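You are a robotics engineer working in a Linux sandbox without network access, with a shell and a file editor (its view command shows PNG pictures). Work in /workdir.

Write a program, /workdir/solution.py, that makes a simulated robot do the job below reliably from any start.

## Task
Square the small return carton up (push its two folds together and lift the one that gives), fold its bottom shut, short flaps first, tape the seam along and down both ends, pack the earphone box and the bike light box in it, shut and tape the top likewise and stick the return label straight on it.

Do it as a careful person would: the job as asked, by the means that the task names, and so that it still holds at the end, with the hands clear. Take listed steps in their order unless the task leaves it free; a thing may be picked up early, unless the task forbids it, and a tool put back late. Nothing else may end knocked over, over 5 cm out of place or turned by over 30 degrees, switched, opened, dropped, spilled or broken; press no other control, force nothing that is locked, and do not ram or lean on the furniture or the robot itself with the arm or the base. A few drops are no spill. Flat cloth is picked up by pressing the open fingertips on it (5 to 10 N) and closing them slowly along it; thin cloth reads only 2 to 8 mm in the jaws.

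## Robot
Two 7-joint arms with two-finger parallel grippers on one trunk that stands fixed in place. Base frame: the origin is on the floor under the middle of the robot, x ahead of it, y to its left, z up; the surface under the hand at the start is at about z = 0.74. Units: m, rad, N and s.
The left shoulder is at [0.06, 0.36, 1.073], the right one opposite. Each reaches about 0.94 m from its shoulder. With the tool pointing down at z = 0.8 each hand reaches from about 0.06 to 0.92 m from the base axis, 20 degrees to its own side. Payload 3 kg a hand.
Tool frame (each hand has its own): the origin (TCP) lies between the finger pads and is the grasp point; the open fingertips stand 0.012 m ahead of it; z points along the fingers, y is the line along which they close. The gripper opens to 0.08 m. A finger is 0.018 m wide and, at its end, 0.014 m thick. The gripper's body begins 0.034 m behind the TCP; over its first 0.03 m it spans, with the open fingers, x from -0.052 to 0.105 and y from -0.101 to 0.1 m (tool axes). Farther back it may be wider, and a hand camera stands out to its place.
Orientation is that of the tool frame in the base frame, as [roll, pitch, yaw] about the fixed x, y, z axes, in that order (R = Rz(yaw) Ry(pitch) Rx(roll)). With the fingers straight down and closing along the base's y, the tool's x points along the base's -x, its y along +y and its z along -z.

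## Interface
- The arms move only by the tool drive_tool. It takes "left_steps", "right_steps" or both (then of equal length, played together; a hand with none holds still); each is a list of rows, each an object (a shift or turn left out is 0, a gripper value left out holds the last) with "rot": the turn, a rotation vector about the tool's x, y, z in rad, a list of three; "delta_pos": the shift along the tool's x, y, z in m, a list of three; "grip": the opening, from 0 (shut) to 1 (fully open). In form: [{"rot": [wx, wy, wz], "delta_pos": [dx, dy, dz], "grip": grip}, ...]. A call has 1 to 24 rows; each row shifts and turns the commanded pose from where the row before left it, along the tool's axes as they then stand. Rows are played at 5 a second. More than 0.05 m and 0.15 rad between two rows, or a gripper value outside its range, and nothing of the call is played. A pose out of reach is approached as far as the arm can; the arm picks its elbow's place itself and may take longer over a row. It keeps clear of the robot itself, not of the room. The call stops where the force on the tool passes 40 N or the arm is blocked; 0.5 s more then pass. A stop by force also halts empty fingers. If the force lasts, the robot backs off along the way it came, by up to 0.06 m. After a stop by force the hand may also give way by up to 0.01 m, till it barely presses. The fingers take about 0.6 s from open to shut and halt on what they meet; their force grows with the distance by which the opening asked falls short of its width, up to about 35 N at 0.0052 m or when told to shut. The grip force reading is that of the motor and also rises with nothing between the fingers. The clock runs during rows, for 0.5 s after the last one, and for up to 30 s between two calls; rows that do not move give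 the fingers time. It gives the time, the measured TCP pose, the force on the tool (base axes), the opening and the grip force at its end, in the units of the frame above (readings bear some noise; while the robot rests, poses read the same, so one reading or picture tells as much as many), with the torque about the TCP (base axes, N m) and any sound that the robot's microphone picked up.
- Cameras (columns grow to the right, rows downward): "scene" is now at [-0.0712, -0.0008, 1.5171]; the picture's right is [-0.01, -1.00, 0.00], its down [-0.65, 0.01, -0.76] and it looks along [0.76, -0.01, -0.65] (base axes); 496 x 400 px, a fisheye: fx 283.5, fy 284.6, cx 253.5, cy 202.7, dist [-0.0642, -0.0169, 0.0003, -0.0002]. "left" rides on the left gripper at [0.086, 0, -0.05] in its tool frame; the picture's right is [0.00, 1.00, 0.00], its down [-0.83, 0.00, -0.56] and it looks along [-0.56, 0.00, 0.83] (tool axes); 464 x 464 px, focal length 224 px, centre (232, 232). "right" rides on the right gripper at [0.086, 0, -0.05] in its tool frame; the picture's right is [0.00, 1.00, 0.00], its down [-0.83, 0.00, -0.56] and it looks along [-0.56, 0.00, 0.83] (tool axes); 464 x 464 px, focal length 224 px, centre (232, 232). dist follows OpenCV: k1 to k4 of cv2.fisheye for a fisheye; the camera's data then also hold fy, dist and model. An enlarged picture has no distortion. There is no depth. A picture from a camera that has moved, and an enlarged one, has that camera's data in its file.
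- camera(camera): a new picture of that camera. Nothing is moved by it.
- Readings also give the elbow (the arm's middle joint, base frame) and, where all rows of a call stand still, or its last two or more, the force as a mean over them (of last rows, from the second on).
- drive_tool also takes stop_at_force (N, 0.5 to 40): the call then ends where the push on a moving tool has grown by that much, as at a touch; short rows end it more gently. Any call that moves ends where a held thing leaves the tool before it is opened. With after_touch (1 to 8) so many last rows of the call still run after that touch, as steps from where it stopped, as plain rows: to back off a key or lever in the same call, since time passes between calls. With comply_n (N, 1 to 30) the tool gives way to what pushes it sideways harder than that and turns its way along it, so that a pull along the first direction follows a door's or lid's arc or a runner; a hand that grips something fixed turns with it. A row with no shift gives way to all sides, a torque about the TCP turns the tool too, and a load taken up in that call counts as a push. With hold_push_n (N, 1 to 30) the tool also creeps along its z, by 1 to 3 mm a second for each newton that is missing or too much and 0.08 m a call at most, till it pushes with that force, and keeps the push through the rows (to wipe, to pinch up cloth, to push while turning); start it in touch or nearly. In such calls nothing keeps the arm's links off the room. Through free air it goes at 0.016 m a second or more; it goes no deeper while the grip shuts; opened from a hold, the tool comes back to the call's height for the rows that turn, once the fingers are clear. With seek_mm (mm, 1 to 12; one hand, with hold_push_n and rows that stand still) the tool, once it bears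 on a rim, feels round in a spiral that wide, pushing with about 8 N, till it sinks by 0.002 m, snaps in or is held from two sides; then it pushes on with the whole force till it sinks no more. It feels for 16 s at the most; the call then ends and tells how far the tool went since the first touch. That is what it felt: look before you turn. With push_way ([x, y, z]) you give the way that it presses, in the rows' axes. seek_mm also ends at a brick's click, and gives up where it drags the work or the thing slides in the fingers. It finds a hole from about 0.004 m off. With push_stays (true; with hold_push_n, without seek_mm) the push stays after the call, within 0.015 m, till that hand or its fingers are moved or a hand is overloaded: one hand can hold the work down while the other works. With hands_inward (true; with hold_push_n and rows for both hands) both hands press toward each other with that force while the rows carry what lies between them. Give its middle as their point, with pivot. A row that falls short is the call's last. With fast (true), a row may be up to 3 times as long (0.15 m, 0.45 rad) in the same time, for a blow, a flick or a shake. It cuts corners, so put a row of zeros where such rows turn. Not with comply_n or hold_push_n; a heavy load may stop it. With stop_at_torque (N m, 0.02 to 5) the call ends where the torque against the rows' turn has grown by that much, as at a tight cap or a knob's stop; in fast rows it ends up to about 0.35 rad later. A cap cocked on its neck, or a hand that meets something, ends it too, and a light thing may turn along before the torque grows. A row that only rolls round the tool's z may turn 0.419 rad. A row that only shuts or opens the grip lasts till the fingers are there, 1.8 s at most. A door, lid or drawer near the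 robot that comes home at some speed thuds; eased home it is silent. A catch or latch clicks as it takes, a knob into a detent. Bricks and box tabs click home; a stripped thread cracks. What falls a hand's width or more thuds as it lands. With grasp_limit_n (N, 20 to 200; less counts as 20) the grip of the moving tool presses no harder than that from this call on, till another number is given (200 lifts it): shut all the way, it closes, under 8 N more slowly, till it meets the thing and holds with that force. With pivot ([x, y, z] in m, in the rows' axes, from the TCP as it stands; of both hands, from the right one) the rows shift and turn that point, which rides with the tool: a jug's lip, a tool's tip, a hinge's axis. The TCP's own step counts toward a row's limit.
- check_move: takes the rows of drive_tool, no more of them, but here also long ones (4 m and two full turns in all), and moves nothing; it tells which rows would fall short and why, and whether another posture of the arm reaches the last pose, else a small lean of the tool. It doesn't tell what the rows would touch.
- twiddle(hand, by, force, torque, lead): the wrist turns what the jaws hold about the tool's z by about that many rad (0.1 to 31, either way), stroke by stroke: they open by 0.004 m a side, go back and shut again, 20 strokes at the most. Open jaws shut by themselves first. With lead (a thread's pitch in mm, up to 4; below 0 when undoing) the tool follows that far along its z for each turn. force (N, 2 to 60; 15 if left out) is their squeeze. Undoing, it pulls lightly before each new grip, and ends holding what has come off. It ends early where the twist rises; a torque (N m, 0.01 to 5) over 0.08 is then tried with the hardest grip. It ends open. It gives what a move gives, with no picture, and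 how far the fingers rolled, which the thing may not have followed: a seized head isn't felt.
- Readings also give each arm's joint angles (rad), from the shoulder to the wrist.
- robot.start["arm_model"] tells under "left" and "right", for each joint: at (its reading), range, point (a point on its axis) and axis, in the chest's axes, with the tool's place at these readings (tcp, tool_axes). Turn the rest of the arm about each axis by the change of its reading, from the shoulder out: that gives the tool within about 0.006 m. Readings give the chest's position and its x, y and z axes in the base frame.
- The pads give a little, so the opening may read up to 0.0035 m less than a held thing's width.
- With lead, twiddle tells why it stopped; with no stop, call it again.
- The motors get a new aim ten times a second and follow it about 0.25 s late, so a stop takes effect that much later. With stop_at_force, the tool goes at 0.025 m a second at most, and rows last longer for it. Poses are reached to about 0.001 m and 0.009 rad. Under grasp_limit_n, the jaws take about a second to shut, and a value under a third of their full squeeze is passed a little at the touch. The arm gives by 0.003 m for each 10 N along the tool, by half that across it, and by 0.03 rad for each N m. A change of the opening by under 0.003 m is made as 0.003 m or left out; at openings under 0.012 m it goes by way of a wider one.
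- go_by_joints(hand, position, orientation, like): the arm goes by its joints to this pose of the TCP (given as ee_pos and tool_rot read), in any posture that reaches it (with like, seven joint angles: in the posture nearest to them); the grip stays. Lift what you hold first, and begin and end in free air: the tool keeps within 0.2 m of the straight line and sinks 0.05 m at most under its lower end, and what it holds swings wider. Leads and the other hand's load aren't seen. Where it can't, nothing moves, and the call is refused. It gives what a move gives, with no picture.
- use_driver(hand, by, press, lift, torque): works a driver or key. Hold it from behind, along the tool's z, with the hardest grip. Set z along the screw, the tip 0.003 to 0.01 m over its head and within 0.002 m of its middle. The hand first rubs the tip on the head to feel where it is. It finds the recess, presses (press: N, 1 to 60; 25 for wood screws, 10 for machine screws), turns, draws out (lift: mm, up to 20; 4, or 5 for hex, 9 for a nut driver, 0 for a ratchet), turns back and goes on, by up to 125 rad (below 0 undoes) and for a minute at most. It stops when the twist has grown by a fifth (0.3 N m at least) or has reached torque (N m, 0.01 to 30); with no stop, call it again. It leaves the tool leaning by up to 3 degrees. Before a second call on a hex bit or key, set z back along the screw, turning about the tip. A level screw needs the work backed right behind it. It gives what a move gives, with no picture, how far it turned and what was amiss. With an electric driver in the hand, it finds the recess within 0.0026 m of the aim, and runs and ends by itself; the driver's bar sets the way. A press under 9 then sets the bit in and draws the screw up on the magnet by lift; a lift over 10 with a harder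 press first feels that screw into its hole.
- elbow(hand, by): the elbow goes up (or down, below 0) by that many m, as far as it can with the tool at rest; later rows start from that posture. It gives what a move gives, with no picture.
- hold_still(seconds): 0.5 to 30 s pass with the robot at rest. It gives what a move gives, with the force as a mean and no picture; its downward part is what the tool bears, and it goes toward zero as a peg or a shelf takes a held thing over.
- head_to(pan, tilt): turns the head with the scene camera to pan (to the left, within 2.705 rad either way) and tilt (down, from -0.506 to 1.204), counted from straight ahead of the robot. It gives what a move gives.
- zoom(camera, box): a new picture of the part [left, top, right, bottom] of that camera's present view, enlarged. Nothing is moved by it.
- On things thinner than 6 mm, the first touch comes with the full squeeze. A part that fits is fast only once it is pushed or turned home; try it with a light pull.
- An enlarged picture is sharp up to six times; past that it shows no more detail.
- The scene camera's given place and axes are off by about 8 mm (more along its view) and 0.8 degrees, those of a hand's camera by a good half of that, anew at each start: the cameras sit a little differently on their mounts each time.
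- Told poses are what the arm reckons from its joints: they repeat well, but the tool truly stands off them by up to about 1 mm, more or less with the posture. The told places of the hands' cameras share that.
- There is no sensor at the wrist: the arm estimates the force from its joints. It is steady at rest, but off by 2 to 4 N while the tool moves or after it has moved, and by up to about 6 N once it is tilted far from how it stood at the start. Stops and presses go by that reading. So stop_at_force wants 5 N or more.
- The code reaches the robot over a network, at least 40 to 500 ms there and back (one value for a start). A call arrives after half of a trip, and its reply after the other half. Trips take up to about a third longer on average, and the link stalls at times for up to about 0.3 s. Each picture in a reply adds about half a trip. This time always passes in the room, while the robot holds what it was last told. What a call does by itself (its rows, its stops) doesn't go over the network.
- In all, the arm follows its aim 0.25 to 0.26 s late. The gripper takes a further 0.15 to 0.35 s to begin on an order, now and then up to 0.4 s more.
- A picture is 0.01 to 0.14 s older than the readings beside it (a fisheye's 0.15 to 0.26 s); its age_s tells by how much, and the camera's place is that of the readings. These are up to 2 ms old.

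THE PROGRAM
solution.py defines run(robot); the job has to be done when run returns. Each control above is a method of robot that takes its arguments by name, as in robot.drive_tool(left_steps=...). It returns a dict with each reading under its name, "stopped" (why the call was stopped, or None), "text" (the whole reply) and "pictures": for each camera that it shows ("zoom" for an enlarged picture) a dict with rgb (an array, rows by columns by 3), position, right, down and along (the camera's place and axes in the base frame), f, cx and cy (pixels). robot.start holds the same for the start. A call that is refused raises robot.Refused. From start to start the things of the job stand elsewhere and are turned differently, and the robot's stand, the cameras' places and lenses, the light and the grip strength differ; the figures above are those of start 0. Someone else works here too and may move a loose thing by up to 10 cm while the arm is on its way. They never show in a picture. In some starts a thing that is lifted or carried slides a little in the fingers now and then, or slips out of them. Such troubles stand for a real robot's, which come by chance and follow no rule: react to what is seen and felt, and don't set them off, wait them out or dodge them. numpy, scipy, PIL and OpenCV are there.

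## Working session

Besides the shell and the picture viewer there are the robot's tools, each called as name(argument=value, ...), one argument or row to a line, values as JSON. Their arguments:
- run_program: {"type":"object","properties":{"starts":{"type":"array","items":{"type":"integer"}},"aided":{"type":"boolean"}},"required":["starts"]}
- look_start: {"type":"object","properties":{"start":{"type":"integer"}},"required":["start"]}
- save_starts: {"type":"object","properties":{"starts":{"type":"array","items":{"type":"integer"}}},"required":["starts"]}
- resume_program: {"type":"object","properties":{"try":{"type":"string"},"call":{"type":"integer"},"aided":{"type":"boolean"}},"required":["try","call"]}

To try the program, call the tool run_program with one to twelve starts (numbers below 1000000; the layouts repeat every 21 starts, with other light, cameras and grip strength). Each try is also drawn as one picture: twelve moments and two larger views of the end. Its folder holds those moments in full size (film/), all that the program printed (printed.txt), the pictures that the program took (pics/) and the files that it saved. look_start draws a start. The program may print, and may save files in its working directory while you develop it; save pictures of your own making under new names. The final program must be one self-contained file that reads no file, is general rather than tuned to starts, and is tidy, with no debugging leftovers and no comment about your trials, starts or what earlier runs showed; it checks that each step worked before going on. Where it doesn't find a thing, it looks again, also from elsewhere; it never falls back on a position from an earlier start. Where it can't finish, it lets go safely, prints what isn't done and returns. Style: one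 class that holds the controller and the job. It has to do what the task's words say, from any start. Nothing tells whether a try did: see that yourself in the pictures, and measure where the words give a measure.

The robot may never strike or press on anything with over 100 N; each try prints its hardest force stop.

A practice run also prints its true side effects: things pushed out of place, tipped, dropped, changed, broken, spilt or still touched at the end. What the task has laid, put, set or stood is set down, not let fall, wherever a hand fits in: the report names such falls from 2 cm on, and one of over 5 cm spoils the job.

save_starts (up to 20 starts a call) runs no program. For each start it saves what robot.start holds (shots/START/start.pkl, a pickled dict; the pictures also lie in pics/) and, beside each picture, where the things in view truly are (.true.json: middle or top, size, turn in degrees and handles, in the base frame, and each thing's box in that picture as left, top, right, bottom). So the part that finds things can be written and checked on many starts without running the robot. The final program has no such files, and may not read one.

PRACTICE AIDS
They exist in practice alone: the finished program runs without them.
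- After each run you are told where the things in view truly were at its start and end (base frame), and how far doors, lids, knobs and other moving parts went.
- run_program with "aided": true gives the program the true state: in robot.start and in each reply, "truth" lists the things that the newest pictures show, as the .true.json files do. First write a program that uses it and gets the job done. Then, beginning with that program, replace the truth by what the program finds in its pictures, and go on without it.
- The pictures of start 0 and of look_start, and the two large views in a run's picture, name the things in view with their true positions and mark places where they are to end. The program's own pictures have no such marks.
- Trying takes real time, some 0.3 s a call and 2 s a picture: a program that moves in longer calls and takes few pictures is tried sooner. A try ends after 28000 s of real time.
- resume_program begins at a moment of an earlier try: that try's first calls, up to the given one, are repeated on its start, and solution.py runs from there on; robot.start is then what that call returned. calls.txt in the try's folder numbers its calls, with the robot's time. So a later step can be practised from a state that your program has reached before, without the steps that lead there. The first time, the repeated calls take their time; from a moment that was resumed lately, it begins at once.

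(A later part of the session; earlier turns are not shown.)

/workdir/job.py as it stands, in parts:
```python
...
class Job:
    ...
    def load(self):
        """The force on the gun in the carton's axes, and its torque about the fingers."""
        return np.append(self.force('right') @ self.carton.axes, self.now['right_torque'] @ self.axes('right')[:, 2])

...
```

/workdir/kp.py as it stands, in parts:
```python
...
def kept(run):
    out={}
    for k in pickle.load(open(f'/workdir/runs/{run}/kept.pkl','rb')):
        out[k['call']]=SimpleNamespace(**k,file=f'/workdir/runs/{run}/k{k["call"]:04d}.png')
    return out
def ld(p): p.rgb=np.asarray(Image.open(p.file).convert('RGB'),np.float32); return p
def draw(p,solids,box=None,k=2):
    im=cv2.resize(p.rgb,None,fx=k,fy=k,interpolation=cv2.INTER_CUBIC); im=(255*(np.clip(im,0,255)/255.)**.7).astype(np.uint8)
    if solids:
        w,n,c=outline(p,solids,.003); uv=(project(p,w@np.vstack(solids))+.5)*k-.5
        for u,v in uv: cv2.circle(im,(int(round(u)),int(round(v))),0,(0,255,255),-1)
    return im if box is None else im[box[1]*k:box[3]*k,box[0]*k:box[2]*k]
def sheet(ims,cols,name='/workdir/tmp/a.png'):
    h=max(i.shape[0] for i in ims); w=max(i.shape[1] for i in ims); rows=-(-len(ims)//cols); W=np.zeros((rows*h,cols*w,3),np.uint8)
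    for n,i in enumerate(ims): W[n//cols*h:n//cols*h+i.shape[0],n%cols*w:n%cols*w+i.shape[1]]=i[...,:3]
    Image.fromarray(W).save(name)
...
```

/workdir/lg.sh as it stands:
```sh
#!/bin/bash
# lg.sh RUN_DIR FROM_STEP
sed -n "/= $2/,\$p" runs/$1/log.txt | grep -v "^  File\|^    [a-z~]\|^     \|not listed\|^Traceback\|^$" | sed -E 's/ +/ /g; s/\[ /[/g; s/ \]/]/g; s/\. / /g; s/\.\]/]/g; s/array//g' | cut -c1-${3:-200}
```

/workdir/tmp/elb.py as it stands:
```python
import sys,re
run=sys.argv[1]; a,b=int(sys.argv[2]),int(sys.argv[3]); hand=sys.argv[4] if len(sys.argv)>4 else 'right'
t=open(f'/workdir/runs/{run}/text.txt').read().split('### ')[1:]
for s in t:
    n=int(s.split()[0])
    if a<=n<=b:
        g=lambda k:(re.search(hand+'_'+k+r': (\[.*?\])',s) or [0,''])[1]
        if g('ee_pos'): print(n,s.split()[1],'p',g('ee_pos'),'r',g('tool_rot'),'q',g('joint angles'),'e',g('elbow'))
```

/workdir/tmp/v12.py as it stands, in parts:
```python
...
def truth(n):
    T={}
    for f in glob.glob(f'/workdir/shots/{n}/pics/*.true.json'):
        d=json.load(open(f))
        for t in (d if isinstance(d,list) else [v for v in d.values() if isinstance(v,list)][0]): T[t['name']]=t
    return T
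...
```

```bash
cd /workdir; python3 tmp/elb.py 068_start1 386 396; grep -A12 "^RuntimeError\|^Traceback" runs/068_start1/log.txt | tail -40; for r in runs/068_start*; do echo $r $(grep "^elbow" $r/log.txt | tail -1); done; ./lg.sh 068_start9 tape1 200 | tail -50
```

```text
386 elbow p [0.4086, 0.1202, 1.0695] r [1.548, -1.255, 2.92] q [0.508, -0.007, 0.316, 2.445, 2.519, 0.977, 0.073] e [0.1139, -0.301, 1.389]
387 drive_tool p [0.5315, -0.0208, 1.0482] r [2.517, -1.115, 2.222] q [0.293, 0.059, 0.106, 2.285, 1.583, 1.012, 0.595] e [0.1539, -0.323, 1.3841]
388 elbow p [0.5313, -0.0205, 1.0484] r [2.515, -1.115, 2.222] q [0.293, 0.059, 0.106, 2.285, 1.583, 1.012, 0.593] e [0.1539, -0.323, 1.3841]
389 drive_tool p [0.7608, -0.1577, 0.9703] r [2.515, -1.115, 2.224] q [0.099, 0.716, -0.072, 1.508, 1.354, 1.326, 0.682] e [0.329, -0.339, 1.2581]
391 drive_tool p [0.6937, -0.1342, 0.8849] r [2.74, -0.611, 2.7] q [0.291, 0.752, -0.154, 1.484, 0.81, 1.309, 0.351] e [0.3278, -0.293, 1.248]
392 drive_tool p [0.7451, -0.1627, 0.7692] r [3.141, -0.014, 2.981] q [0.564, 0.97, -0.36, 1.436, 0.415, 0.824, 0.22] e [0.3329, -0.222, 1.1881]
393 drive_tool p [0.745, -0.1627, 0.7695] r [-3.14, -0.014, 2.981] q [0.564, 0.97, -0.36, 1.436, 0.415, 0.824, 0.222] e [0.3329, -0.222, 1.1881]
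394 drive_tool p [0.7452, -0.1627, 0.8601] r [-3.14, -0.014, 2.981] q [0.59, 0.805, -0.396, 1.482, 0.36, 0.939, 0.246] e [0.3108, -0.2301, 1.237]
395 drive_tool p [0.5022, -0.2971, 1.1556] r [-3.138, 0.008, 3.138] q [0.74, -0.421, -0.515, 2.229, -0.216, 1.281, 0.33] e [0.0411, -0.433, 1.391]
396 drive_tool p [0.5029, -0.2975, 1.1546] r [-3.138, 0.007, 3.136] q [0.74, -0.417, -0.517, 2.227, -0.216, 1.281, 0.328] e [0.041, -0.4319, 1.3909]
Traceback (most recent call last):
  File "solution.py", line 1677, in run
    try: step()
         ~~~~^^
  File "solution.py", line 1315, in tape_seam
    self.find_carton((self.stance, SHUT), (self.stance, FOLDED))
    ~~~~~~~~~~~~~~~~^^^^^^^^^^^^^^^^^^^^^^^^^^^^^^^^^^^^^^^^^^^^
  File "solution.py", line 621, in find_carton
    self.park(*HANDS)
    ~~~~~~~~~^^^^^^^^
  File "solution.py", line 457, in park
    self.move(**paths)
    ~~~~~~~~~^^^^^^^^^
--
RuntimeError: stopped in row 13 (right hand): the arm was blocked (forearm on something outside); the commanded pose is now the measured one

[898 #395] failed: l e[0. 0. 0.] F[1. 1. 0.] w79.7 r e[0. 0. 0.] F[-1. -2.  0.] w49.9
runs/068_start1 elbow (-0.373, 314)
runs/068_start11 elbow (-0.4159, 514)
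runs/068_start12 elbow (-0.3841, 451)
runs/068_start14 elbow (-0.385, 587)
runs/068_start15 elbow (-0.402, 402)
runs/068_start16 elbow (-0.3839, 524)
runs/068_start17 elbow (-0.4, 513)
runs/068_start4 elbow (-0.3961, 540)
runs/068_start7 elbow (-0.4031, 381)
runs/068_start9 elbow (-0.3791, 330)
[593 #293] match 1.00 -2.5 ('upright', (-28, -28, 0, 0)):
[593 #293] found carton: (0.643 0.002 -17.9) | bb=89.9 bt=-27.9 fb=90.2 ft=-28.7 lb=89.9 lw=87.5 rb=89.9 | d[-0.4 -1.9] -0.2 [([-0.001, 0.002, 0.761], 162.0, 0)]
[599 #297] see bike light box 0.50 0.98 True: (0.760 0.450 90.1) d[0.2 -4.9] -0.1 tilt 0 z 0.76
 > put_box_in ('bike light box',) #298
[605 #301] see bike light box 0.59 0.88 True: (0.760 0.444 90.2) d[-0.2 0.5] -0.2 tilt 0 z 0.76
[610 #303] gripped bike light box: l e[-0.3 0.1 0.5] F[0 0 -1] w45.0 r e[-0.2 -0.5 -0.4] F[1 -1 0] w79.7 grip 0.0 17.2
[624 #308] inside: l e[-1.7 -0.2 0.4] F[0 0 -1] w45.0 r e[-0.3 -0.4 -0.4] F[2 -1 0] w79.7
[629 #312] packed bike light box 0.116:
[640 #317] match 0.97 -2.4 ('upright', (-28, -28, 0, 0)):
[640 #317] found carton: (0.644 0.002 -17.8) | bb=89.9 bt=-27.9 fb=90.2 ft=-28.7 lb=89.9 lw=87.5 rb=89.9 | d[-0.7 -2.1] -0.3 [([-0.001, 0.002, 0.761], 162.0, 0), ([-0.001, 0.002, 0.798], -18.0, 0)]
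elbow (-0.3819, 313)
===== fold2 call 318 clock 642.1
 > fold_short_flaps #318
[650 #321] trued: l e[0.2 0.2 -0.5] F[1 2 0] w2.9 r e[-0.5 0.1 -0.4] F[-0 2 -0] w3.2
[669 #327] short flaps held: l e[1.7 0 2.2] F[2 2 7] w79.9 r e[-1.4 1 4.8] F[-2 0 9] w79.9
[678 #333] match 0.98 -2.5 ('upright', (-28, -28, 69, 69)):
[678 #333] found carton: (0.641 0.003 -19.0) | bb=90 bt=-27.9 fb=90.1 ft=-28.7 lb=89.8 lt=66.4 lw=87.5 rb=89.8 rt=70.6 | d[-0.4 -1.9] -0.3 [([-0.0, 0.002, 0.761], 161.0, 0), ([-0.001, 0.002, 0.798], -
 > fold_long_flaps #333
[691 #338] holding: l e[1.1 1.1 -0.6] F[-1 3 3] w79.9 r e[0.3 -0.3 -0.3] F[-3 1 -1] w3.4
[714 #347] straddled: l e[2.7 -1.3 8.3] F[-1 0 18] w78.8 r e[-0 -0.6 0.3] F[-0 2 0] w12.2
[732 #356] match 0.87 -2.5 ('upright', (52, 52, 88, 88)):
[732 #356] found carton: (0.640 0.005 -20.2) | bb=90 bt=49.9 fb=90 ft=50.1 lb=89.7 lt=88.6 lw=87.7 rb=89.7 rt=88.6 | d[-0.8 -1.9] -0.2 [([0.0, 0.002, 0.76], 160.0, 0), ([-0.0, 0.003, 0.797], -20.0, 0)
elbow (-0.3791, 330)
===== tape2 call 357 clock 734.6
 > lay_strip #357
[746 #362] see tape gun 0.34 0.24 False: (0.718 -0.285 1.1)
[754 #367] see tape gun 0.37 0.22 False: (0.718 -0.285 1.1) d[186 53] -31.1 tilt 175 z 0.767
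[757 #369] see tape gun 0.33 0.18 False: (0.718 -0.285 1.1) d[187 53] -31.1 tilt 174 z 0.768
[760 #371] see tape gun 0.36 0.12 False: (0.718 -0.285 1.1) d[186 54] -30.1 tilt 176 z 0.767
[763 #373] see tape gun 0.37 0.12 False: (0.718 -0.285 1.1) d[188 53] -30.1 tilt 175 z 0.767
[772 #378] see tape gun 0.38 0.40 False: (0.718 -0.285 1.1)
[775 #380] see tape gun 0.38 0.35 False: (0.718 -0.285 1.1)
[778 #382] see tape gun 0.38 0.16 False: (0.718 -0.285 1.1)
[780 #384] see tape gun 0.01 0.00 False: (0.718 -0.285 1.1)
 !! MISHAP the tape gun is not to be seen ['lay_strip', 'take_gun', 'grip_gun', 'find_gun', 'approach', 'search']
[787 #388] match 0.95 -2.6 ('upright', (52, 52, 88, 88)):
[787 #388] found carton: (0.640 0.005 -20.3) | bb=90 bt=52.2 fb=90 ft=52 lb=89.7 lt=88.7 lw=87.7 rt=88.7 | d[-0.9 -2] -0.1 [([0.0, 0.002, 0.76], 160.0, 0), ([-0.0, 0.002, 0.797], -20.0, 0)]
[787 #388] taped []:
 > search ('tape gun',) #388
[791 #391] see tape gun 0.37 0.11 False: (0.718 -0.285 1.1)
[794 #393] see tape gun 0.35 0.18 False: (0.718 -0.285 1.1)
[797 #395] see tape gun 0.35 0.16 False: (0.718 -0.285 1.1)
[800 #397] see tape gun 0.38 0.15 False: (0.718 -0.285 1.1) d[197 53] -26.1 tilt 176 z 0.767
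[807 #401] see tape gun 0.41 0.31 False: (0.718 -0.285 1.1)
[810 #403] see tape gun 0.39 0.19 False: (0.718 -0.285 1.1)
[813 #405] see tape gun 0.39 0.20 False: (0.718 -0.285 1.1)
[816 #407] see tape gun 0.01 0.06 False: (0.718 -0.285 1.1)
 !! MISHAP the tape gun is not to be seen ['search']
RuntimeError: the tape gun cannot be brought back to its place
[819 #408] failed:
```

```bash
cd /workdir; ./lg.sh 068_start9 tape1 220 | sed -n 1,75p; ls runs/068_start9 | head -100 | tr '\n' ' '
```

```text
===== tape1 call 146 clock 290.6
 > give_gun_room #146
[295 #149] see tape gun 0.67 1.00 True: (0.718 -0.311 0.6) d[1 -0.9] -0.6 tilt 0 z 0.769
[303 #151] gun drawn aside: l e[0.5 0.6 -1.4] F[-1 2 0] w79.9 r e[-0.6 -0.3 0.3] F[1 0 0] w22.0
[311 #156] see tape gun 0.66 1.00 True: (0.718 -0.285 1.1) d[0.9 -0.9] -0.1 tilt 0 z 0.769
 > lay_strip #156
[323 #161] see tape gun 0.66 1.00 True: (0.718 -0.285 1.1) d[1 -1] -0.1 tilt 0 z 0.769
[328 #163] gun gripped: l e[1.5 0.1 6.5] F[-0 -0 15] w78.7 r e[-1.3 -0.1 1.5] F[0 -1 0] w22.0 grip 36.1 0.0
[334 #166] gun slide [3.2 1 -14.1] 0.92:
[341 #169] press 0.0080 4.1: l e[1.5 0.1 6.5] F[-1 -0 15] w78.7 r e[1.1 -1.3 1.6] F[7 1 -5] w22.0
[343 #170] press 0.0101 4.8: l e[1.5 0.1 6.5] F[-1 -0 15] w78.7 r e[1.8 -1.2 1.5] F[8 0 -4] w22.0
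[345 #171] roll [0.124 -0.033 6] 0.0101 4.3 heard: rip: l e[1.5 0.1 6.5] F[-1 -0 15] w78.7 r e[1.6 -1.5 1.2] F[6 0 -7] w22.1
[347 #172] roll [0.124 -0.009 6] 0.0112 4.9 heard: rip: l e[1.5 0.1 6.5] F[-1 -0 15] w78.7 r e[2.3 -1.7 1] F[6 -0 -5] w22.1
[352 #175] press 0.0010 6.7: l e[1.5 0.1 6.4] F[-0 -0 15] w78.7 r e[-0.9 0.4 3.5] F[3 1 2] w22.0
[354 #176] press 0.0015 7.6: l e[1.5 0.1 6.4] F[-0 -0 15] w78.7 r e[-0.7 0.5 3.8] F[3 1 3] w22.0
[356 #177] roll [0.08 0.014 -4] 0.0015 8.3 heard: rip: l e[1.5 0.1 6.4] F[-0 -0 15] w78.7 r e[-0.3 -0 3.7] F[3 -0 4] w22.0
[358 #178] roll [0.055 0.014 -8] 0.0014 7.9 heard: rip: l e[1.5 0.1 6.4] F[-0 -0 15] w78.7 r e[-1 0.5 3.6] F[3 -0 3] w22.0
[367 #183] press 0.0014 6.8: l e[0.9 0.6 5.8] F[-4 -0 17] w79.9 r e[-1.2 0.5 3.3] F[2 1 2] w22.0
[370 #184] roll [0.023 0.014 -3.707] 0.0014 11.0 heard: rip: l e[0.9 0.9 5.8] F[-4 0 17] w79.9 r e[-0.5 0.4 3.9] F[4 0 6] w22.0
[373 #185] roll [-0.009 0.014 0.587] 0.0007 6.3 heard: rip, rip: l e[0.9 0.9 5.8] F[-4 0 17] w79.9 r e[-0.1 0.6 3] F[4 1 2] w22.0
[377 #186] roll [-0.042 0.014 4.88] 0.0011 11.2 heard: rip, rip: l e[0.9 1 5.8] F[-4 0 16] w79.9 r e[-0.2 0.3 3.7] F[3 -1 6] w22.0
[380 #187] roll [-0.074 0.014 6] 0.0003 8.0 heard: rip: l e[0.9 1 5.8] F[-4 0 16] w79.9 r e[0.2 0.5 2.3] F[4 -0 3] w22.0
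[382 #188] roll [-0.106 0.014 6] 0.0003 6.8 heard: rip: l e[0.9 1 5.8] F[-4 0 16] w79.9 r e[-0.6 0.5 2.4] F[3 1 2] w22.0
[404 #193] press 0.0006 3.9: l e[2.2 1.1 5.7] F[-2 0 17] w79.9 r e[-3.2 1.7 0.6] F[-2 -0 -5] w22.0
[406 #194] press 0.0016 5.4: l e[2.2 1.4 5.7] F[-0 -0 16] w79.9 r e[-3.8 1.4 0.8] F[-4 0 -5] w22.0
[407 #195] press 0.0021 5.3: l e[2.2 1.4 5.7] F[0 -0 16] w79.9 r e[-4.2 1.4 0.8] F[-4 0 -5] w22.0
[408 #196] press 0.0026 6.2: l e[2.4 1.7 5.7] F[0 -0 15] w79.9 r e[-4.1 1.5 0.8] F[-5 -1 -6] w22.0
[411 #197] roll [-0.124 -0.033 104] 0.0026 6.8 heard: rip: l e[2.5 1.7 5.7] F[0 -0 15] w79.9 r e[-3.9 1.5 0.6] F[-5 0 -3] w22.0
[413 #198] roll [-0.124 -0.056 104] 0.0025 5.6 heard: rip: l e[2.5 1.8 5.8] F[0 -0 15] w79.9 r e[-3.7 1.6 -0.5] F[-4 1 -3] w22.0
 !! 200 right hand out of reach, approached as far as the arm can: row 1
 !! 202 right hand out of reach, approached as far as the arm can: row 1
 !! 204 right hand out of reach, approached as far as the arm can: row 1
[424 #204] away heard: snap: l e[2.4 1.9 5.8] F[-0 -1 16] w79.9 r e[-1.2 1.9 0.3] F[1 2 -5] w22.0
 !! 206 right hand out of reach, approached as far as the arm can: row 1
 !! 207 heard: thud
 !! 207 stopped in row 10 (right hand): the held thing left the tool; the commanded pose is now the measured one
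 !! MISHAP stopped in row 10 (right hand): the held thing left the tool; the commanded pose is now the measured one ['lay_strip', 'leave_carton', 'lay_gun_down', 'go', 'move']
[444 #217] match 0.95 2.6 ('bottom up', (90, 90, 90, 90)):
[444 #217] found carton: (0.629 -0.001 -14.7) | bb=89.9 fb=90.3 lb=90 lw=87.5 rb=90 | d[-1.3 -1.7] -0.3
[444 #217] taped ['far end', 'near end', 'seam']:
 > search ('tape gun',) #217
[449 #220] see tape gun 0.31 0.15 False: (0.718 -0.285 1.1)
[452 #222] see tape gun 0.22 0.29 False: (0.718 -0.285 1.1) d[101 86] -40.1 tilt 176 z 0.767
[454 #224] see tape gun 0.32 0.20 False: (0.718 -0.285 1.1)
[457 #226] see tape gun 0.32 0.17 False: (0.718 -0.285 1.1) d[104 85] -40.1 tilt 174 z 0.767
[464 #231] see tape gun 0.12 0.06 False: (0.718 -0.285 1.1)
[467 #233] see tape gun 0.35 0.22 False: (0.718 -0.285 1.1)
[470 #235] see tape gun 0.36 0.17 False: (0.718 -0.285 1.1)
[473 #237] see tape gun 0.01 0.00 False: (0.718 -0.285 1.1)
 !! MISHAP the tape gun is not to be seen ['search']
elbow (-0.4221, 164)
===== turn call 239 clock 477.1
 > flip #239
[486 #242] clamped: l e[1.1 5.8 0.1] F[-1 9 3] w79.9 r e[0.7 -4.8 -0.1] F[-0 -10 0] w79.7
[502 #247] set down: l e[1.9 5.8 0.1] F[0 10 2] w79.9 r e[1.4 -4.8 -1.1] F[2 -10 -0] w79.9
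[515 #255] match 0.91 -2.1 ('bottom up', (90, 90, 90, 90)):
[515 #255] found carton: (0.643 -0.000 -17.6) | bb=89.9 fb=90.2 lb=89.9 lw=87.5 | d[-1.6 -0.2] -1.0
[522 #260] match 1.02 -2.6 ('upright', (0, 0, 0, 0)):
[522 #260] found carton: (0.643 0.001 -18.0) | bb=89.9 fb=90.2 lb=89.9 lw=87.5 rb=89.9 | d[-0.7 -1.5] -0.6 []
elbow (-0.38, 251)
===== pack call 261 clock 523.9
 > spread_long_flaps #261
[547 #271] match 0.99 -2.4 ('upright', (-28, -28, 0, 0)):
[547 #271] found carton: (0.644 0.002 -17.7) | bb=89.9 bt=-27.9 fb=90.2 ft=-28.7 lb=89.9 lw=87.5 rb=89.9 | d[-0.5 -1.9] -0.3 []
[552 #274] see earphone box 0.55 1.00 True: (0.630 0.449 90.5) d[0.2 -3.5] -0.5 tilt 0 z 0.757
 > put_box_in ('earphone box',) #274
[557 #277] see earphone box 0.72 1.00 True: (0.630 0.444 90.4) d[-0.3 1.2] -0.4 tilt 0 z 0.757
[562 #279] gripped earphone box: l e[-0.6 0.3 0.1] F[0 1 3] w52.7 r e[-0 -0.5 -0.1] F[0 -0 -1] w79.7 grip 0.1 17.7
[576 #284] inside: l e[-0.6 -0.3 -0.9] F[2 1 -1] w52.7 r e[-0 -0.5 -0.2] F[1 -0 -0] w79.7
[582 #288] packed earphone box 0.172:
[593 #293] match 1.00 -2.5 ('upright', (-28, -28, 0, 0)):
[593 #293] found carton: (0.643 0.002 -17.9) | bb=89.9 bt=-27.9 fb=90.2 ft=-28.7 lb=89.9 lw=87.5 rb=89.9 | d[-0.4 -1.9] -0.2 [([-0.001, 0.002, 0.761], 162.0, 0)]
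[599 #297] see bike light box 0.50 0.98 True: (0.760 0.450 90.1) d[0.2 -4.9] -0.1 tilt 0 z 0.76
 > put_box_in ('bike light box',) #298
[605 #301] see bike light box 0.59 0.88 True: (0.760 0.444 90.2) d[-0.2 0.5] -0.2 tilt 0 z 0.76
after_clear.pkl after_fold1.pkl after_fold2.pkl after_pack.pkl after_square.pkl after_stand.pkl after_survey.pkl after_tape1.pkl after_turn.pkl calls.txt film film.png k0002.png k0003.png k0004.png k0005.png k0008.png k0009.png k0011.png k0012.png k0015.png k0017.png k0020.png k0022.png k0025.png k0028.png k0039.png k0041.png k0044.png k0056.png k0061.png k0062.png k0070.png k0071.png k0089.png k0090.png k0106.png k0107.png k0122.png k0123.png k0144.png k0145.png k0149.png k0156.png k0161.png k0166.png k0216.png k0217.png k0220.png k0222.png k0224.png k0226.png k0231.png k0233.png k0235.png k0237.png k0254.png k0255.png k0259.png k0260.png k0270.png k0271.png k0274.png k0277.png k0288.png k0292.png k0293.png k0297.png k0301.png k0312.png k0316.png k0317.png k0332.png k0333.png k0355.png k0356.png k0362.png k0367.png k0369.png k0371.png k0373.png k0378.png k0380.png k0382.png k0384.png k0387.png k0388.png k0391.png k0393.png k0395.png k0397.png k0401.png k0403.png k0405.png k0407.png kept.pkl log.txt pics printed.txt solution.py 
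```

```bash
cd /workdir; grep -l "left the tool" runs/06*/log.txt runs/05*/log.txt 2>/dev/null | while read f; do echo "== $f"; grep -n "left the tool" $f | grep "!! [0-9]" | cut -c1-160; grep "MISHAP.*left the tool" $f | sed 's/.*\[/[/' ; done | tail -120
```

```text
== runs/060_start2/log.txt
6:   !! 41 stopped in row 1 (left hand): the held thing left the tool; the commanded pose is now the measured one
== runs/060_start4/log.txt
5:   !! 24 stopped in row 2 (left hand): the held thing left the tool; the commanded pose is now the measured one
121:   !! 454 stopped in row 13 (left hand): the held thing left the tool; the commanded pose is now the measured one
180:   !! 675 stopped in row 10 (right hand): the held thing left the tool; the commanded pose is now the measured one
== runs/061_start13/log.txt
22:   !! 49 stopped in row 7 (left hand): the held thing left the tool; the commanded pose is now the measured one
['move_box', '<lambda>', 'put_box_aside', 'go', 'move']
== runs/062_start0/log.txt
61:   !! 157 stopped in row 10 (right hand): the held thing left the tool; the commanded pose is now the measured one
142:   !! 354 stopped in row 15 (right hand): the held thing left the tool; the commanded pose is now the measured one
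172:   !! 412 stopped in row 10 (right hand): the held thing left the tool; the commanded pose is now the measured one
['lay_strip', 'take_gun', 'go', 'move']
['lay_strip', 'take_gun', 'go', 'move']
['lay_strip', 'leave_carton', 'lay_gun_down', 'go', 'move']
== runs/065_start13/log.txt
61:   !! 153 stopped in row 18 (right hand): the held thing left the tool; the commanded pose is now the measured one
160:   !! 377 stopped in row 6 (right hand): the held thing left the tool; the commanded pose is now the measured one
['lay_strip', 'take_gun', 'go', 'move']
['lay_strip', 'take_gun', 'go', 'move']
== runs/065_start3/log.txt
114:   !! 267 stopped in row 9 (right hand): the held thing left the tool; the commanded pose is now the measured one
['lay_strip', 'leave_carton', 'lay_gun_down', 'go', 'move']
== runs/067_start4/log.txt
19:   !! 47 stopped in row 3 (left hand): the held thing left the tool; the commanded pose is now the measured one
['move_box', '<lambda>', 'put_box_aside', 'go', 'move']
== runs/068_start14/log.txt
142:   !! 332 stopped in row 1 (left hand): the held thing left the tool; the commanded pose is now the measured one
['put_box_in', 'take_box', 'shift', 'go', 'move']
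== runs/068_start4/log.txt
142:   !! 334 stopped in row 2 (left hand): the held thing left the tool; the commanded pose is now the measured one
['put_box_in', 'take_box', 'shift', 'go', 'move']
== runs/068_start9/log.txt
90:   !! 207 stopped in row 10 (right hand): the held thing left the tool; the commanded pose is now the measured one
['lay_strip', 'leave_carton', 'lay_gun_down', 'go', 'move']
== runs/057_start13/log.txt
46:   !! 141 stopped in row 14 (right hand): the held thing left the tool; the commanded pose is now the measured one
== runs/057_start3/log.txt
94:   !! 256 stopped in row 15 (left hand): the held thing left the tool; the commanded pose is now the measured one
== runs/058_start3/log.txt
45:   !! 408 stopped in row 6 (right hand): the held thing left the tool; the commanded pose is now the measured one
```

```bash
cd /workdir; python3 tmp/elb.py 068_start9 204 212; awk '/^### 207 /,/^### 208 /' runs/068_start9/text.txt | cut -c1-250; python3 tmp/elb.py 065_start3 264 269;  grep "^### 267 " runs/065_start3/text.txt; python3 tmp/elb.py 062_start0 409 413; grep "^### 412 " runs/062_start0/text.txt; cat runs/068_start9/printed.txt | tail -20
python3 - <<'E'
from kp import *
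K=kept('068_start9')
sheet([draw(ld(K[c]),[],k=1) for c in (216,217,220,222,226,362,367,397)],4)
for c in (222,226,367,397): print(K[c].truth.get('red tape gun'))
E
```

```text
204 elbow p [0.408, 0.0639, 1.1447] r [1.621, -1.253, 2.803] q [0.337, -0.311, 0.419, 2.545, 2.417, 0.888, 0.328] e [0.025, -0.337, 1.397]
205 drive_tool p [0.5223, -0.0799, 1.1227] r [2.526, -1.114, 2.217] q [0.112, -0.141, 0.148, 2.337, 1.433, 1.148, 0.754] e [0.0949, -0.3442, 1.3971]
206 elbow p [0.5219, -0.0794, 1.1227] r [2.524, -1.115, 2.216] q [0.113, -0.143, 0.148, 2.339, 1.436, 1.147, 0.752] e [0.0942, -0.344, 1.397]
207 drive_tool p [0.7137, -0.2256, 1.001] r [2.522, -1.12, 2.222] q [-0.07, 0.534, 0.003, 1.719, 1.257, 1.379, 0.637] e [0.291, -0.3759, 1.303]
208 drive_tool p [0.7137, -0.2252, 1.0011] r [2.522, -1.12, 2.222] q [-0.068, 0.534, 0.003, 1.719, 1.257, 1.379, 0.637] e [0.291, -0.3759, 1.303]
209 drive_tool p [0.7141, -0.2254, 1.0008] r [2.522, -1.12, 2.222] q [-0.07, 0.536, 0.003, 1.717, 1.255, 1.379, 0.637] e [0.2919, -0.3761, 1.303]
210 go_by_joints p [0.714, -0.2252, 1.0008] r [2.522, -1.12, 2.222] q [-0.07, 0.536, 0.003, 1.717, 1.255, 1.379, 0.637] e [0.2919, -0.3761, 1.303]
211 drive_tool p [0.714, -0.2253, 1.0007] r [2.522, -1.12, 2.222] q [-0.07, 0.536, 0.003, 1.717, 1.255, 1.379, 0.637] e [0.2919, -0.3761, 1.303]
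212 drive_tool p [0.7131, -0.2818, 1.0596] r [2.525, -1.119, 2.218] q [-0.141, 0.471, -0.03, 1.672, 1.197, 1.501, 0.71] e [0.2739, -0.3932, 1.317]
### 207 drive_tool {'right_steps': 14} 
 clock: 429.5
left_ee_pos: [0.6839, 0.0814, 0.8899]
left_tool_rot: [-2.248, 0.003, 2.868]
left_ft_force: [0.0, 1.8, 5.0]
left_torque: [0.09, -0.03, 0.04]
left_grip_width: 0.0799
left_finger_force: 0.8
left_joint angles: [0.113, 0.709, 0.141, 1.618, 0.93, 1.107, -0.614]
left_elbow: [0.3252, 0.3181, 1.26]
right_ee_pos: [0.7137, -0.2256, 1.001]
right_tool_rot: [2.522, -1.12, 2.222]
right_ft_force: [0.9, 0.3, -1.5]
right_torque: [-0.05, 0.21, 0.47]
right_grip_width: 0.0
right_finger_force: 28.4
right_joint angles: [-0.07, 0.534, 0.003, 1.719, 1.257, 1.379, 0.637]
right_elbow: [0.291, -0.3759, 1.303]
right joints allow a turn about the tool's z of: [1.396, -4.363]
chest position: [0.0001, -0.0002, 1.0731]
chest axes: [[1.0, 0.0, 0.0001], [0.0, 1.0, 0.0002], [-0.0001, -0.0002, 1.0]]
head pan, tilt: [0.009, 0.897]
heard: thud
stopped in row 10 (right hand): the held thing left the tool; the commanded pose is now the measured one
### 208 drive_tool {'left_steps': 1} 
264 drive_tool p [0.3776, 0.0818, 1.001] r [1.55, -0.66, 2.875] q [0.079, 0.052, 0.717, 2.621, 2.594, 1.152, -0.698] e [0.1339, -0.3, 1.3849]
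265 drive_tool p [0.4352, 0.0639, 1.144] r [1.477, -1.25, 2.932] q [0.077, -0.269, 0.62, 2.506, 2.428, 0.988, 0.33] e [0.0372, -0.314, 1.3951]
266 drive_tool p [0.5441, -0.084, 1.1225] r [2.509, -1.119, 2.232] q [-0.143, -0.086, 0.374, 2.272, 1.433, 1.183, 0.747] e [0.113, -0.337, 1.3938]
267 drive_tool p [0.7366, -0.1996, 0.9881] r [2.522, -1.114, 2.22] q [-0.246, 0.63, 0.286, 1.635, 1.143, 1.237, 0.691] e [0.308, -0.398, 1.2819]
268 drive_tool p [0.7365, -0.1995, 0.9881] r [2.522, -1.112, 2.22] q [-0.246, 0.63, 0.286, 1.635, 1.143, 1.237, 0.691] e [0.308, -0.398, 1.2819]
269 drive_tool p [0.7368, -0.1994, 0.9879] r [2.522, -1.114, 2.22] q [-0.246, 0.63, 0.286, 1.635, 1.143, 1.237, 0.691] e [0.308, -0.398, 1.2819]
### 267 drive_tool {'right_steps': 12} 
409 drive_tool p [0.575, 0.021, 1.1002] r [3.113, -1.555, 1.253] q [-0.197, 0.122, 0.691, 2.231, 2.171, 0.942, 0.588] e [0.17, -0.328, 1.379]
410 drive_tool p [0.5898, -0.1436, 1.1002] r [3.135, -1.555, 1.232] q [-0.382, -0.002, 0.487, 2.377, 1.894, 1.253, 0.719] e [0.141, -0.351, 1.389]
412 drive_tool p [0.6624, -0.3156, 1.0087] r [2.534, -1.11, 2.21] q [-0.55, 0.44, 0.367, 1.878, 1.044, 1.374, 0.604] e [0.2499, -0.4418, 1.3259]
413 drive_tool p [0.6623, -0.3155, 1.0088] r [2.536, -1.11, 2.206] q [-0.548, 0.44, 0.365, 1.878, 1.042, 1.374, 0.606] e [0.2501, -0.441, 1.3257]
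### 412 drive_tool {'right_steps': 11} 
Mishap: stopped in row 10 (right hand): the held thing left the tool; the commanded pose is now the measured one
Mishap: the tape gun is not to be seen
The tape gun is not back in its place.
Mishap: the tape gun is not to be seen
Mishap: the tape gun is not to be seen
The tape gun is not back in its place.
FAILED in tape2 RuntimeError('the tape gun cannot be brought back to its place')
{'name': 'red tape gun', 'centre': [0.819, -0.199, 0.767], 'size': [0.307, 0.125, 0.058], 'yaw': -129.0, 'tilt': 176, 'foot_top_z': [0.727, 0.808], 'handles': [[0.892, -0.137, 0.761]], 'call': 222}
{'name': 'red tape gun', 'centre': [0.822, -0.2, 0.767], 'size': [0.307, 0.125, 0.058], 'yaw': -129.0, 'tilt': 174, 'foot_top_z': [0.725, 0.81], 'handles': [[0.895, -0.139, 0.761]], 'call': 226}
{'name': 'red tape gun', 'centre': [0.904, -0.232, 0.767], 'size': [0.307, 0.125, 0.058], 'yaw': -120.0, 'tilt': 175, 'foot_top_z': [0.726, 0.809], 'handles': [[0.966, -0.16, 0.761]], 'call': 367}
{'name': 'red tape gun', 'centre': [0.915, -0.232, 0.767], 'size': [0.307, 0.125, 0.058], 'yaw': -115.0, 'tilt': 176, 'foot_top_z': [0.727, 0.808], 'handles': [[0.969, -0.155, 0.761]], 'call': 397}
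```

View /workdir/tmp/a.png

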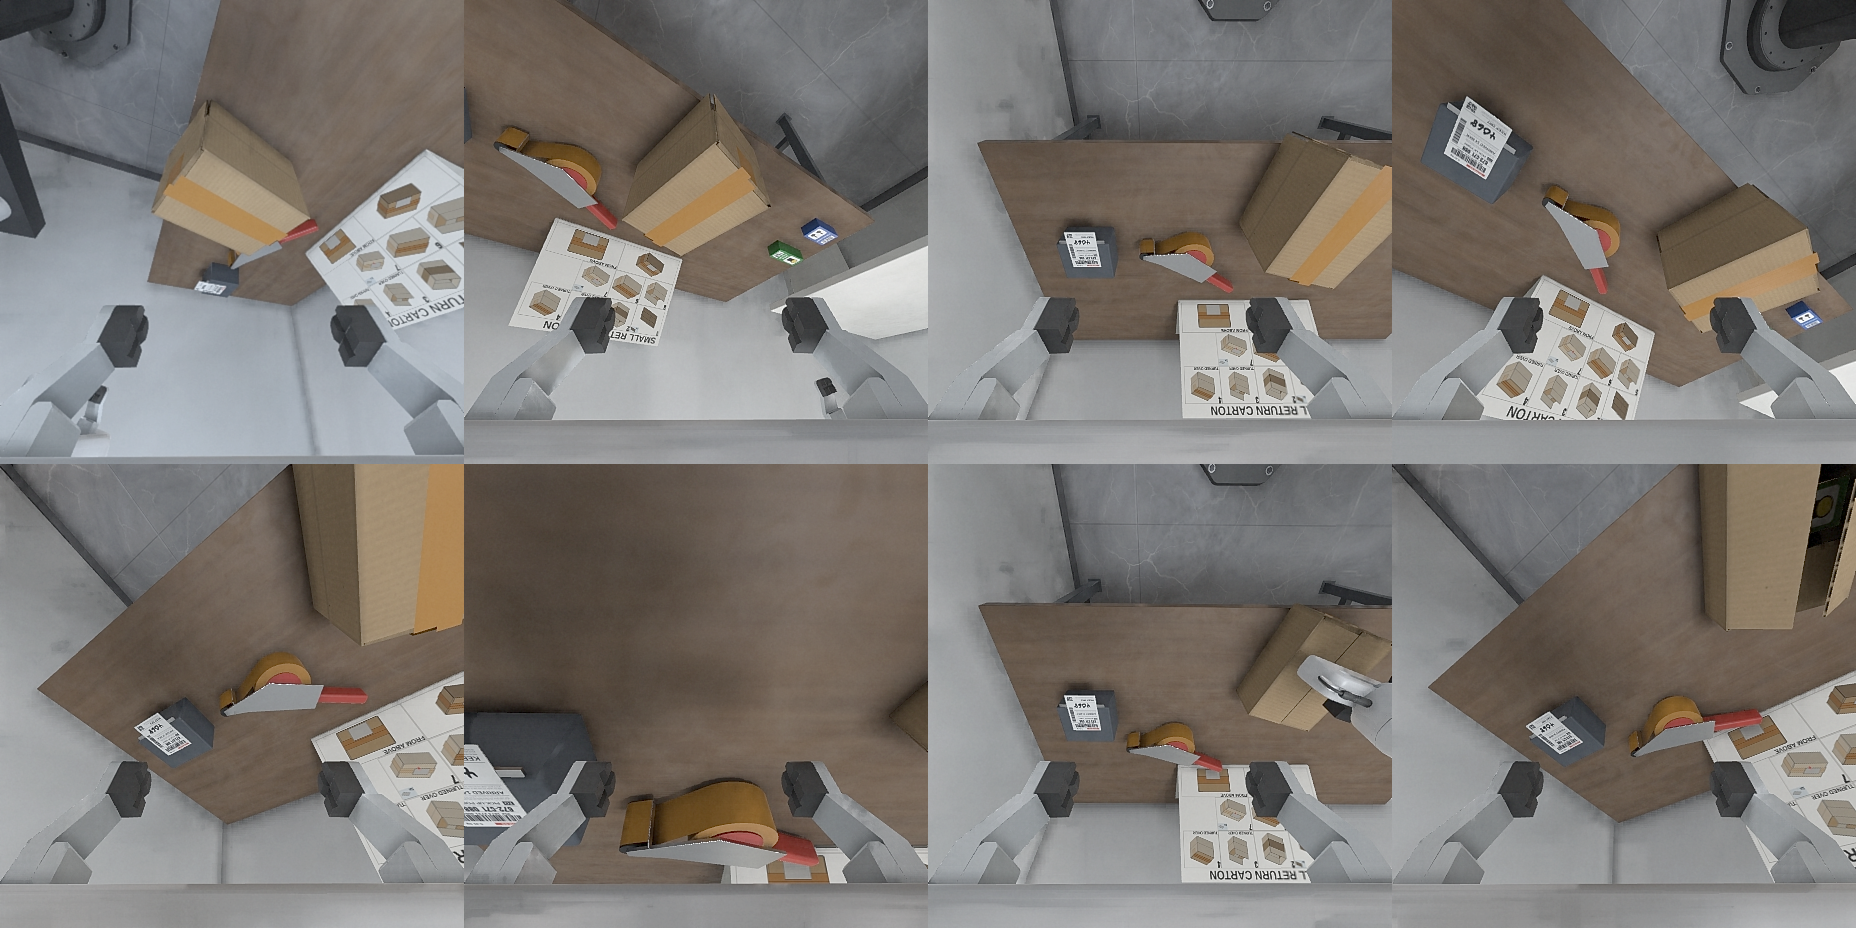

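```bash
cd /workdir; ls runs | grep "^06[345]"; grep -h "LANDED\|DROP" runs/063*/log.txt runs/064*/log.txt | cut -c1-220; python3 - <<'E'
from kp import *
import json
K=kept('065_start3')
for c in sorted(K):
    if c>260 and K[c].truth.get('red tape gun'): print(c,K[c].truth.get('red tape gun'))
for n in range(21):
    try: T=json.load(open(glob.glob(f'shots/{n}/pics/000_scene.true.json')[0]))
    except Exception as e: continue
    T=T if isinstance(T,list) else T.get('things',T)
    print(n,[(t['name'][:8],t.get('centre'),t.get('size') if n==0 else '',t.get('yaw'),t.get('tilt')) for t in T if any(w in t['name'] for w in ('leaflet','gun','feeder','instruc','sheet','stand'))])
E
```

```text
063_start10
063_start13
063_start16
063_start2
063_start4
063_start8
064_start1
064_start15
064_start7
064_start8
065_start1
065_start10
065_start13
065_start16
065_start19
065_start2
065_start3
065_start4
065_start5
065_start6
065_start7
065_start8
DROP 0.2 0.1001078453692884
   LANDED 43 1 0.87 0.04 0 {'name': 'red tape gun', 'centre': [0.825, -0.209, 0.789], 'size': [0.307, 0.125, 0.058], 'yaw': 179.0, 'tilt': 90, 'foot_top_z': [0.676, 0.903], 'handles': [[0.918, -0.21, 0.772]], 'call': 42}
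DROP 0.03 0.13761057823003475
   LANDED 40 1 0.698 0.04 -15 {'name': 'red tape gun', 'centre': [0.673, -0.171, 0.789], 'size': [0.307, 0.125, 0.058], 'yaw': 163.0, 'tilt': 90, 'foot_top_z': [0.676, 0.903], 'handles': [[0.763, -0.198, 0.772]], 'call':
DROP 0.08 0.1159164507769998
   LANDED 47 1 0.61 0.169 5 {'name': 'red tape gun', 'centre': [0.581, -0.142, 0.792], 'size': [0.307, 0.125, 0.058], 'yaw': -178.0, 'tilt': 90, 'foot_top_z': [0.687, 0.897], 'handles': [[0.676, -0.139, 0.781]], 'call': 
DROP 0 0.007143352680167654
   LANDED 39 1 0.673 0.073 -45 {'name': 'red tape gun', 'centre': [0.67, -0.187, 0.776], 'size': [0.307, 0.125, 0.058], 'yaw': -44.0, 'tilt': 3, 'foot_top_z': [0.739, 0.814], 'handles': [[0.591, -0.135, 0.78]], 'call': 3
DROP 0.03 0.08224800343668832
DROP 0.03 0.0991040596530361
   LANDED 39 1 0.634 0.089 5 None
DROP 0.2 0.1094341522004918
   LANDED 40 -1 0.87 -0.021 20 None
DROP by sliding
   LANDED 120 1 0.799 0.031 -87 None
DROP by sliding
   LANDED 220 1 0.816 0.042 104 None
DROP 1
   LANDED 337 0 0.812 0.0 11 None
DROP by sliding
   LANDED 108 1 0.799 0.034 249 None
446 {'name': 'red tape gun', 'centre': [1.008, -0.11, 0.767], 'size': [0.307, 0.125, 0.058], 'yaw': -87.0, 'tilt': 176, 'foot_top_z': [0.727, 0.808], 'handles': [[1.021, -0.016, 0.761]], 'call': 446}
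450 {'name': 'red tape gun', 'centre': [1.009, -0.11, 0.767], 'size': [0.307, 0.125, 0.058], 'yaw': -87.0, 'tilt': 175, 'foot_top_z': [0.726, 0.809], 'handles': [[1.022, -0.016, 0.761]], 'call': 450}
0 [('red tape', [0.729, -0.347, 0.769], [0.307, 0.125, 0.058], -7.0, 0)]
1 []
2 [('red tape', [0.705, -0.257, 0.769], '', 11.0, 0)]
3 [('red tape', [0.719, -0.262, 0.769], '', 0.0, 0), ('label fe', [0.771, -0.425, 0.777], '', -90.0, 0)]
4 [('red tape', [0.738, -0.129, 0.769], '', -5.0, 0), ('label fe', [0.748, -0.346, 0.777], '', -64.0, 0)]
5 []
6 [('red tape', [0.715, -0.246, 0.769], '', 9.0, 0), ('label fe', [0.655, -0.457, 0.777], '', -55.0, 0)]
7 [('red tape', [0.719, -0.212, 0.769], '', 0.0, 0)]
8 [('red tape', [0.759, -0.287, 0.769], '', 6.0, 0), ('label fe', [0.811, -0.52, 0.777], '', -82.0, 0)]
9 [('red tape', [0.719, -0.312, 0.769], '', 0.0, 0), ('label fe', [0.771, -0.475, 0.777], '', -90.0, 0)]
10 [('red tape', [0.76, -0.252, 0.769], '', 4.0, 0), ('label fe', [0.781, -0.482, 0.777], '', -74.0, 0)]
11 [('red tape', [0.722, -0.214, 0.769], '', -1.0, 0), ('label fe', [0.745, -0.432, 0.777], '', -117.0, 0)]
12 [('red tape', [0.719, -0.212, 0.769], '', 0.0, 0), ('label fe', [0.771, -0.375, 0.777], '', -90.0, 0)]
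13 [('label fe', [0.725, -0.381, 0.777], '', -73.0, 0), ('red tape', [0.878, -0.22, 0.769], '', 1.0, 0)]
14 [('red tape', [0.769, -0.212, 0.769], '', 0.0, 0)]
15 []
16 [('red tape', [0.752, -0.32, 0.769], '', -4.0, 0), ('label fe', [0.66, -0.503, 0.777], '', -86.0, 0)]
17 []
18 [('red tape', [0.792, -0.294, 0.769], '', 5.0, 0), ('label fe', [0.726, -0.466, 0.777], '', -100.0, 0)]
19 [('red tape', [0.719, -0.262, 0.769], '', 0.0, 0), ('label fe', [0.771, -0.425, 0.777], '', -90.0, 0)]
```

```bash
cd /workdir; python3 - <<'E'
from kp import *
ims=[]
K=kept('065_start3'); print([c for c in K if 265<c<300]); ims+=[draw(ld(K[c]),[],k=1) for c in [c for c in K if 265<c<300][:4]]
K=kept('064_start15'); print([c for c in K if c>300]); ims+=[draw(ld(K[c]),[],k=1) for c in [c for c in K if c>318][:4]]
for r in ('063_start10','063_start13','063_start16','063_start8'):
    K=kept(r); cs=sorted(K); print(r,cs); ims.append(draw(ld(K[cs[-1]]),[],k=1))
sheet(ims,4)
E
```

```text
[275, 277, 279, 281, 285, 287, 289, 291, 294, 295]
[302, 308, 319, 321, 323, 325, 329, 331, 333, 335, 337]
063_start10 [2, 3, 4, 5, 8, 9, 11, 12, 15, 17, 20, 22, 24, 27, 40, 42, 45, 47, 50, 55, 57, 60, 65, 67, 74, 76, 79, 84, 86, 89, 94, 96, 99, 104, 106, 109, 114, 116, 119, 121, 124, 129, 131, 134, 139, 141, 144, 149, 151, 154, 159, 161, 164, 166, 173, 175]
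063_start13 [2, 3, 4, 5, 7, 8, 10, 11, 15, 17, 20, 22, 24, 27, 40, 42, 44, 49, 51, 56, 58, 63, 65, 70, 72, 74, 79, 85, 91, 93, 98, 100, 105, 107, 112, 114, 119, 121]
063_start16 [2, 3, 4, 5, 8, 9, 11, 12, 15, 17, 20, 22, 24, 31, 34, 47, 49, 55, 57, 62, 68, 70, 75, 77, 82, 88, 90, 95, 97, 102, 108]
063_start8 [2, 3, 4, 5, 8, 9, 11, 12, 15, 17, 20, 22, 24, 27, 40]
```

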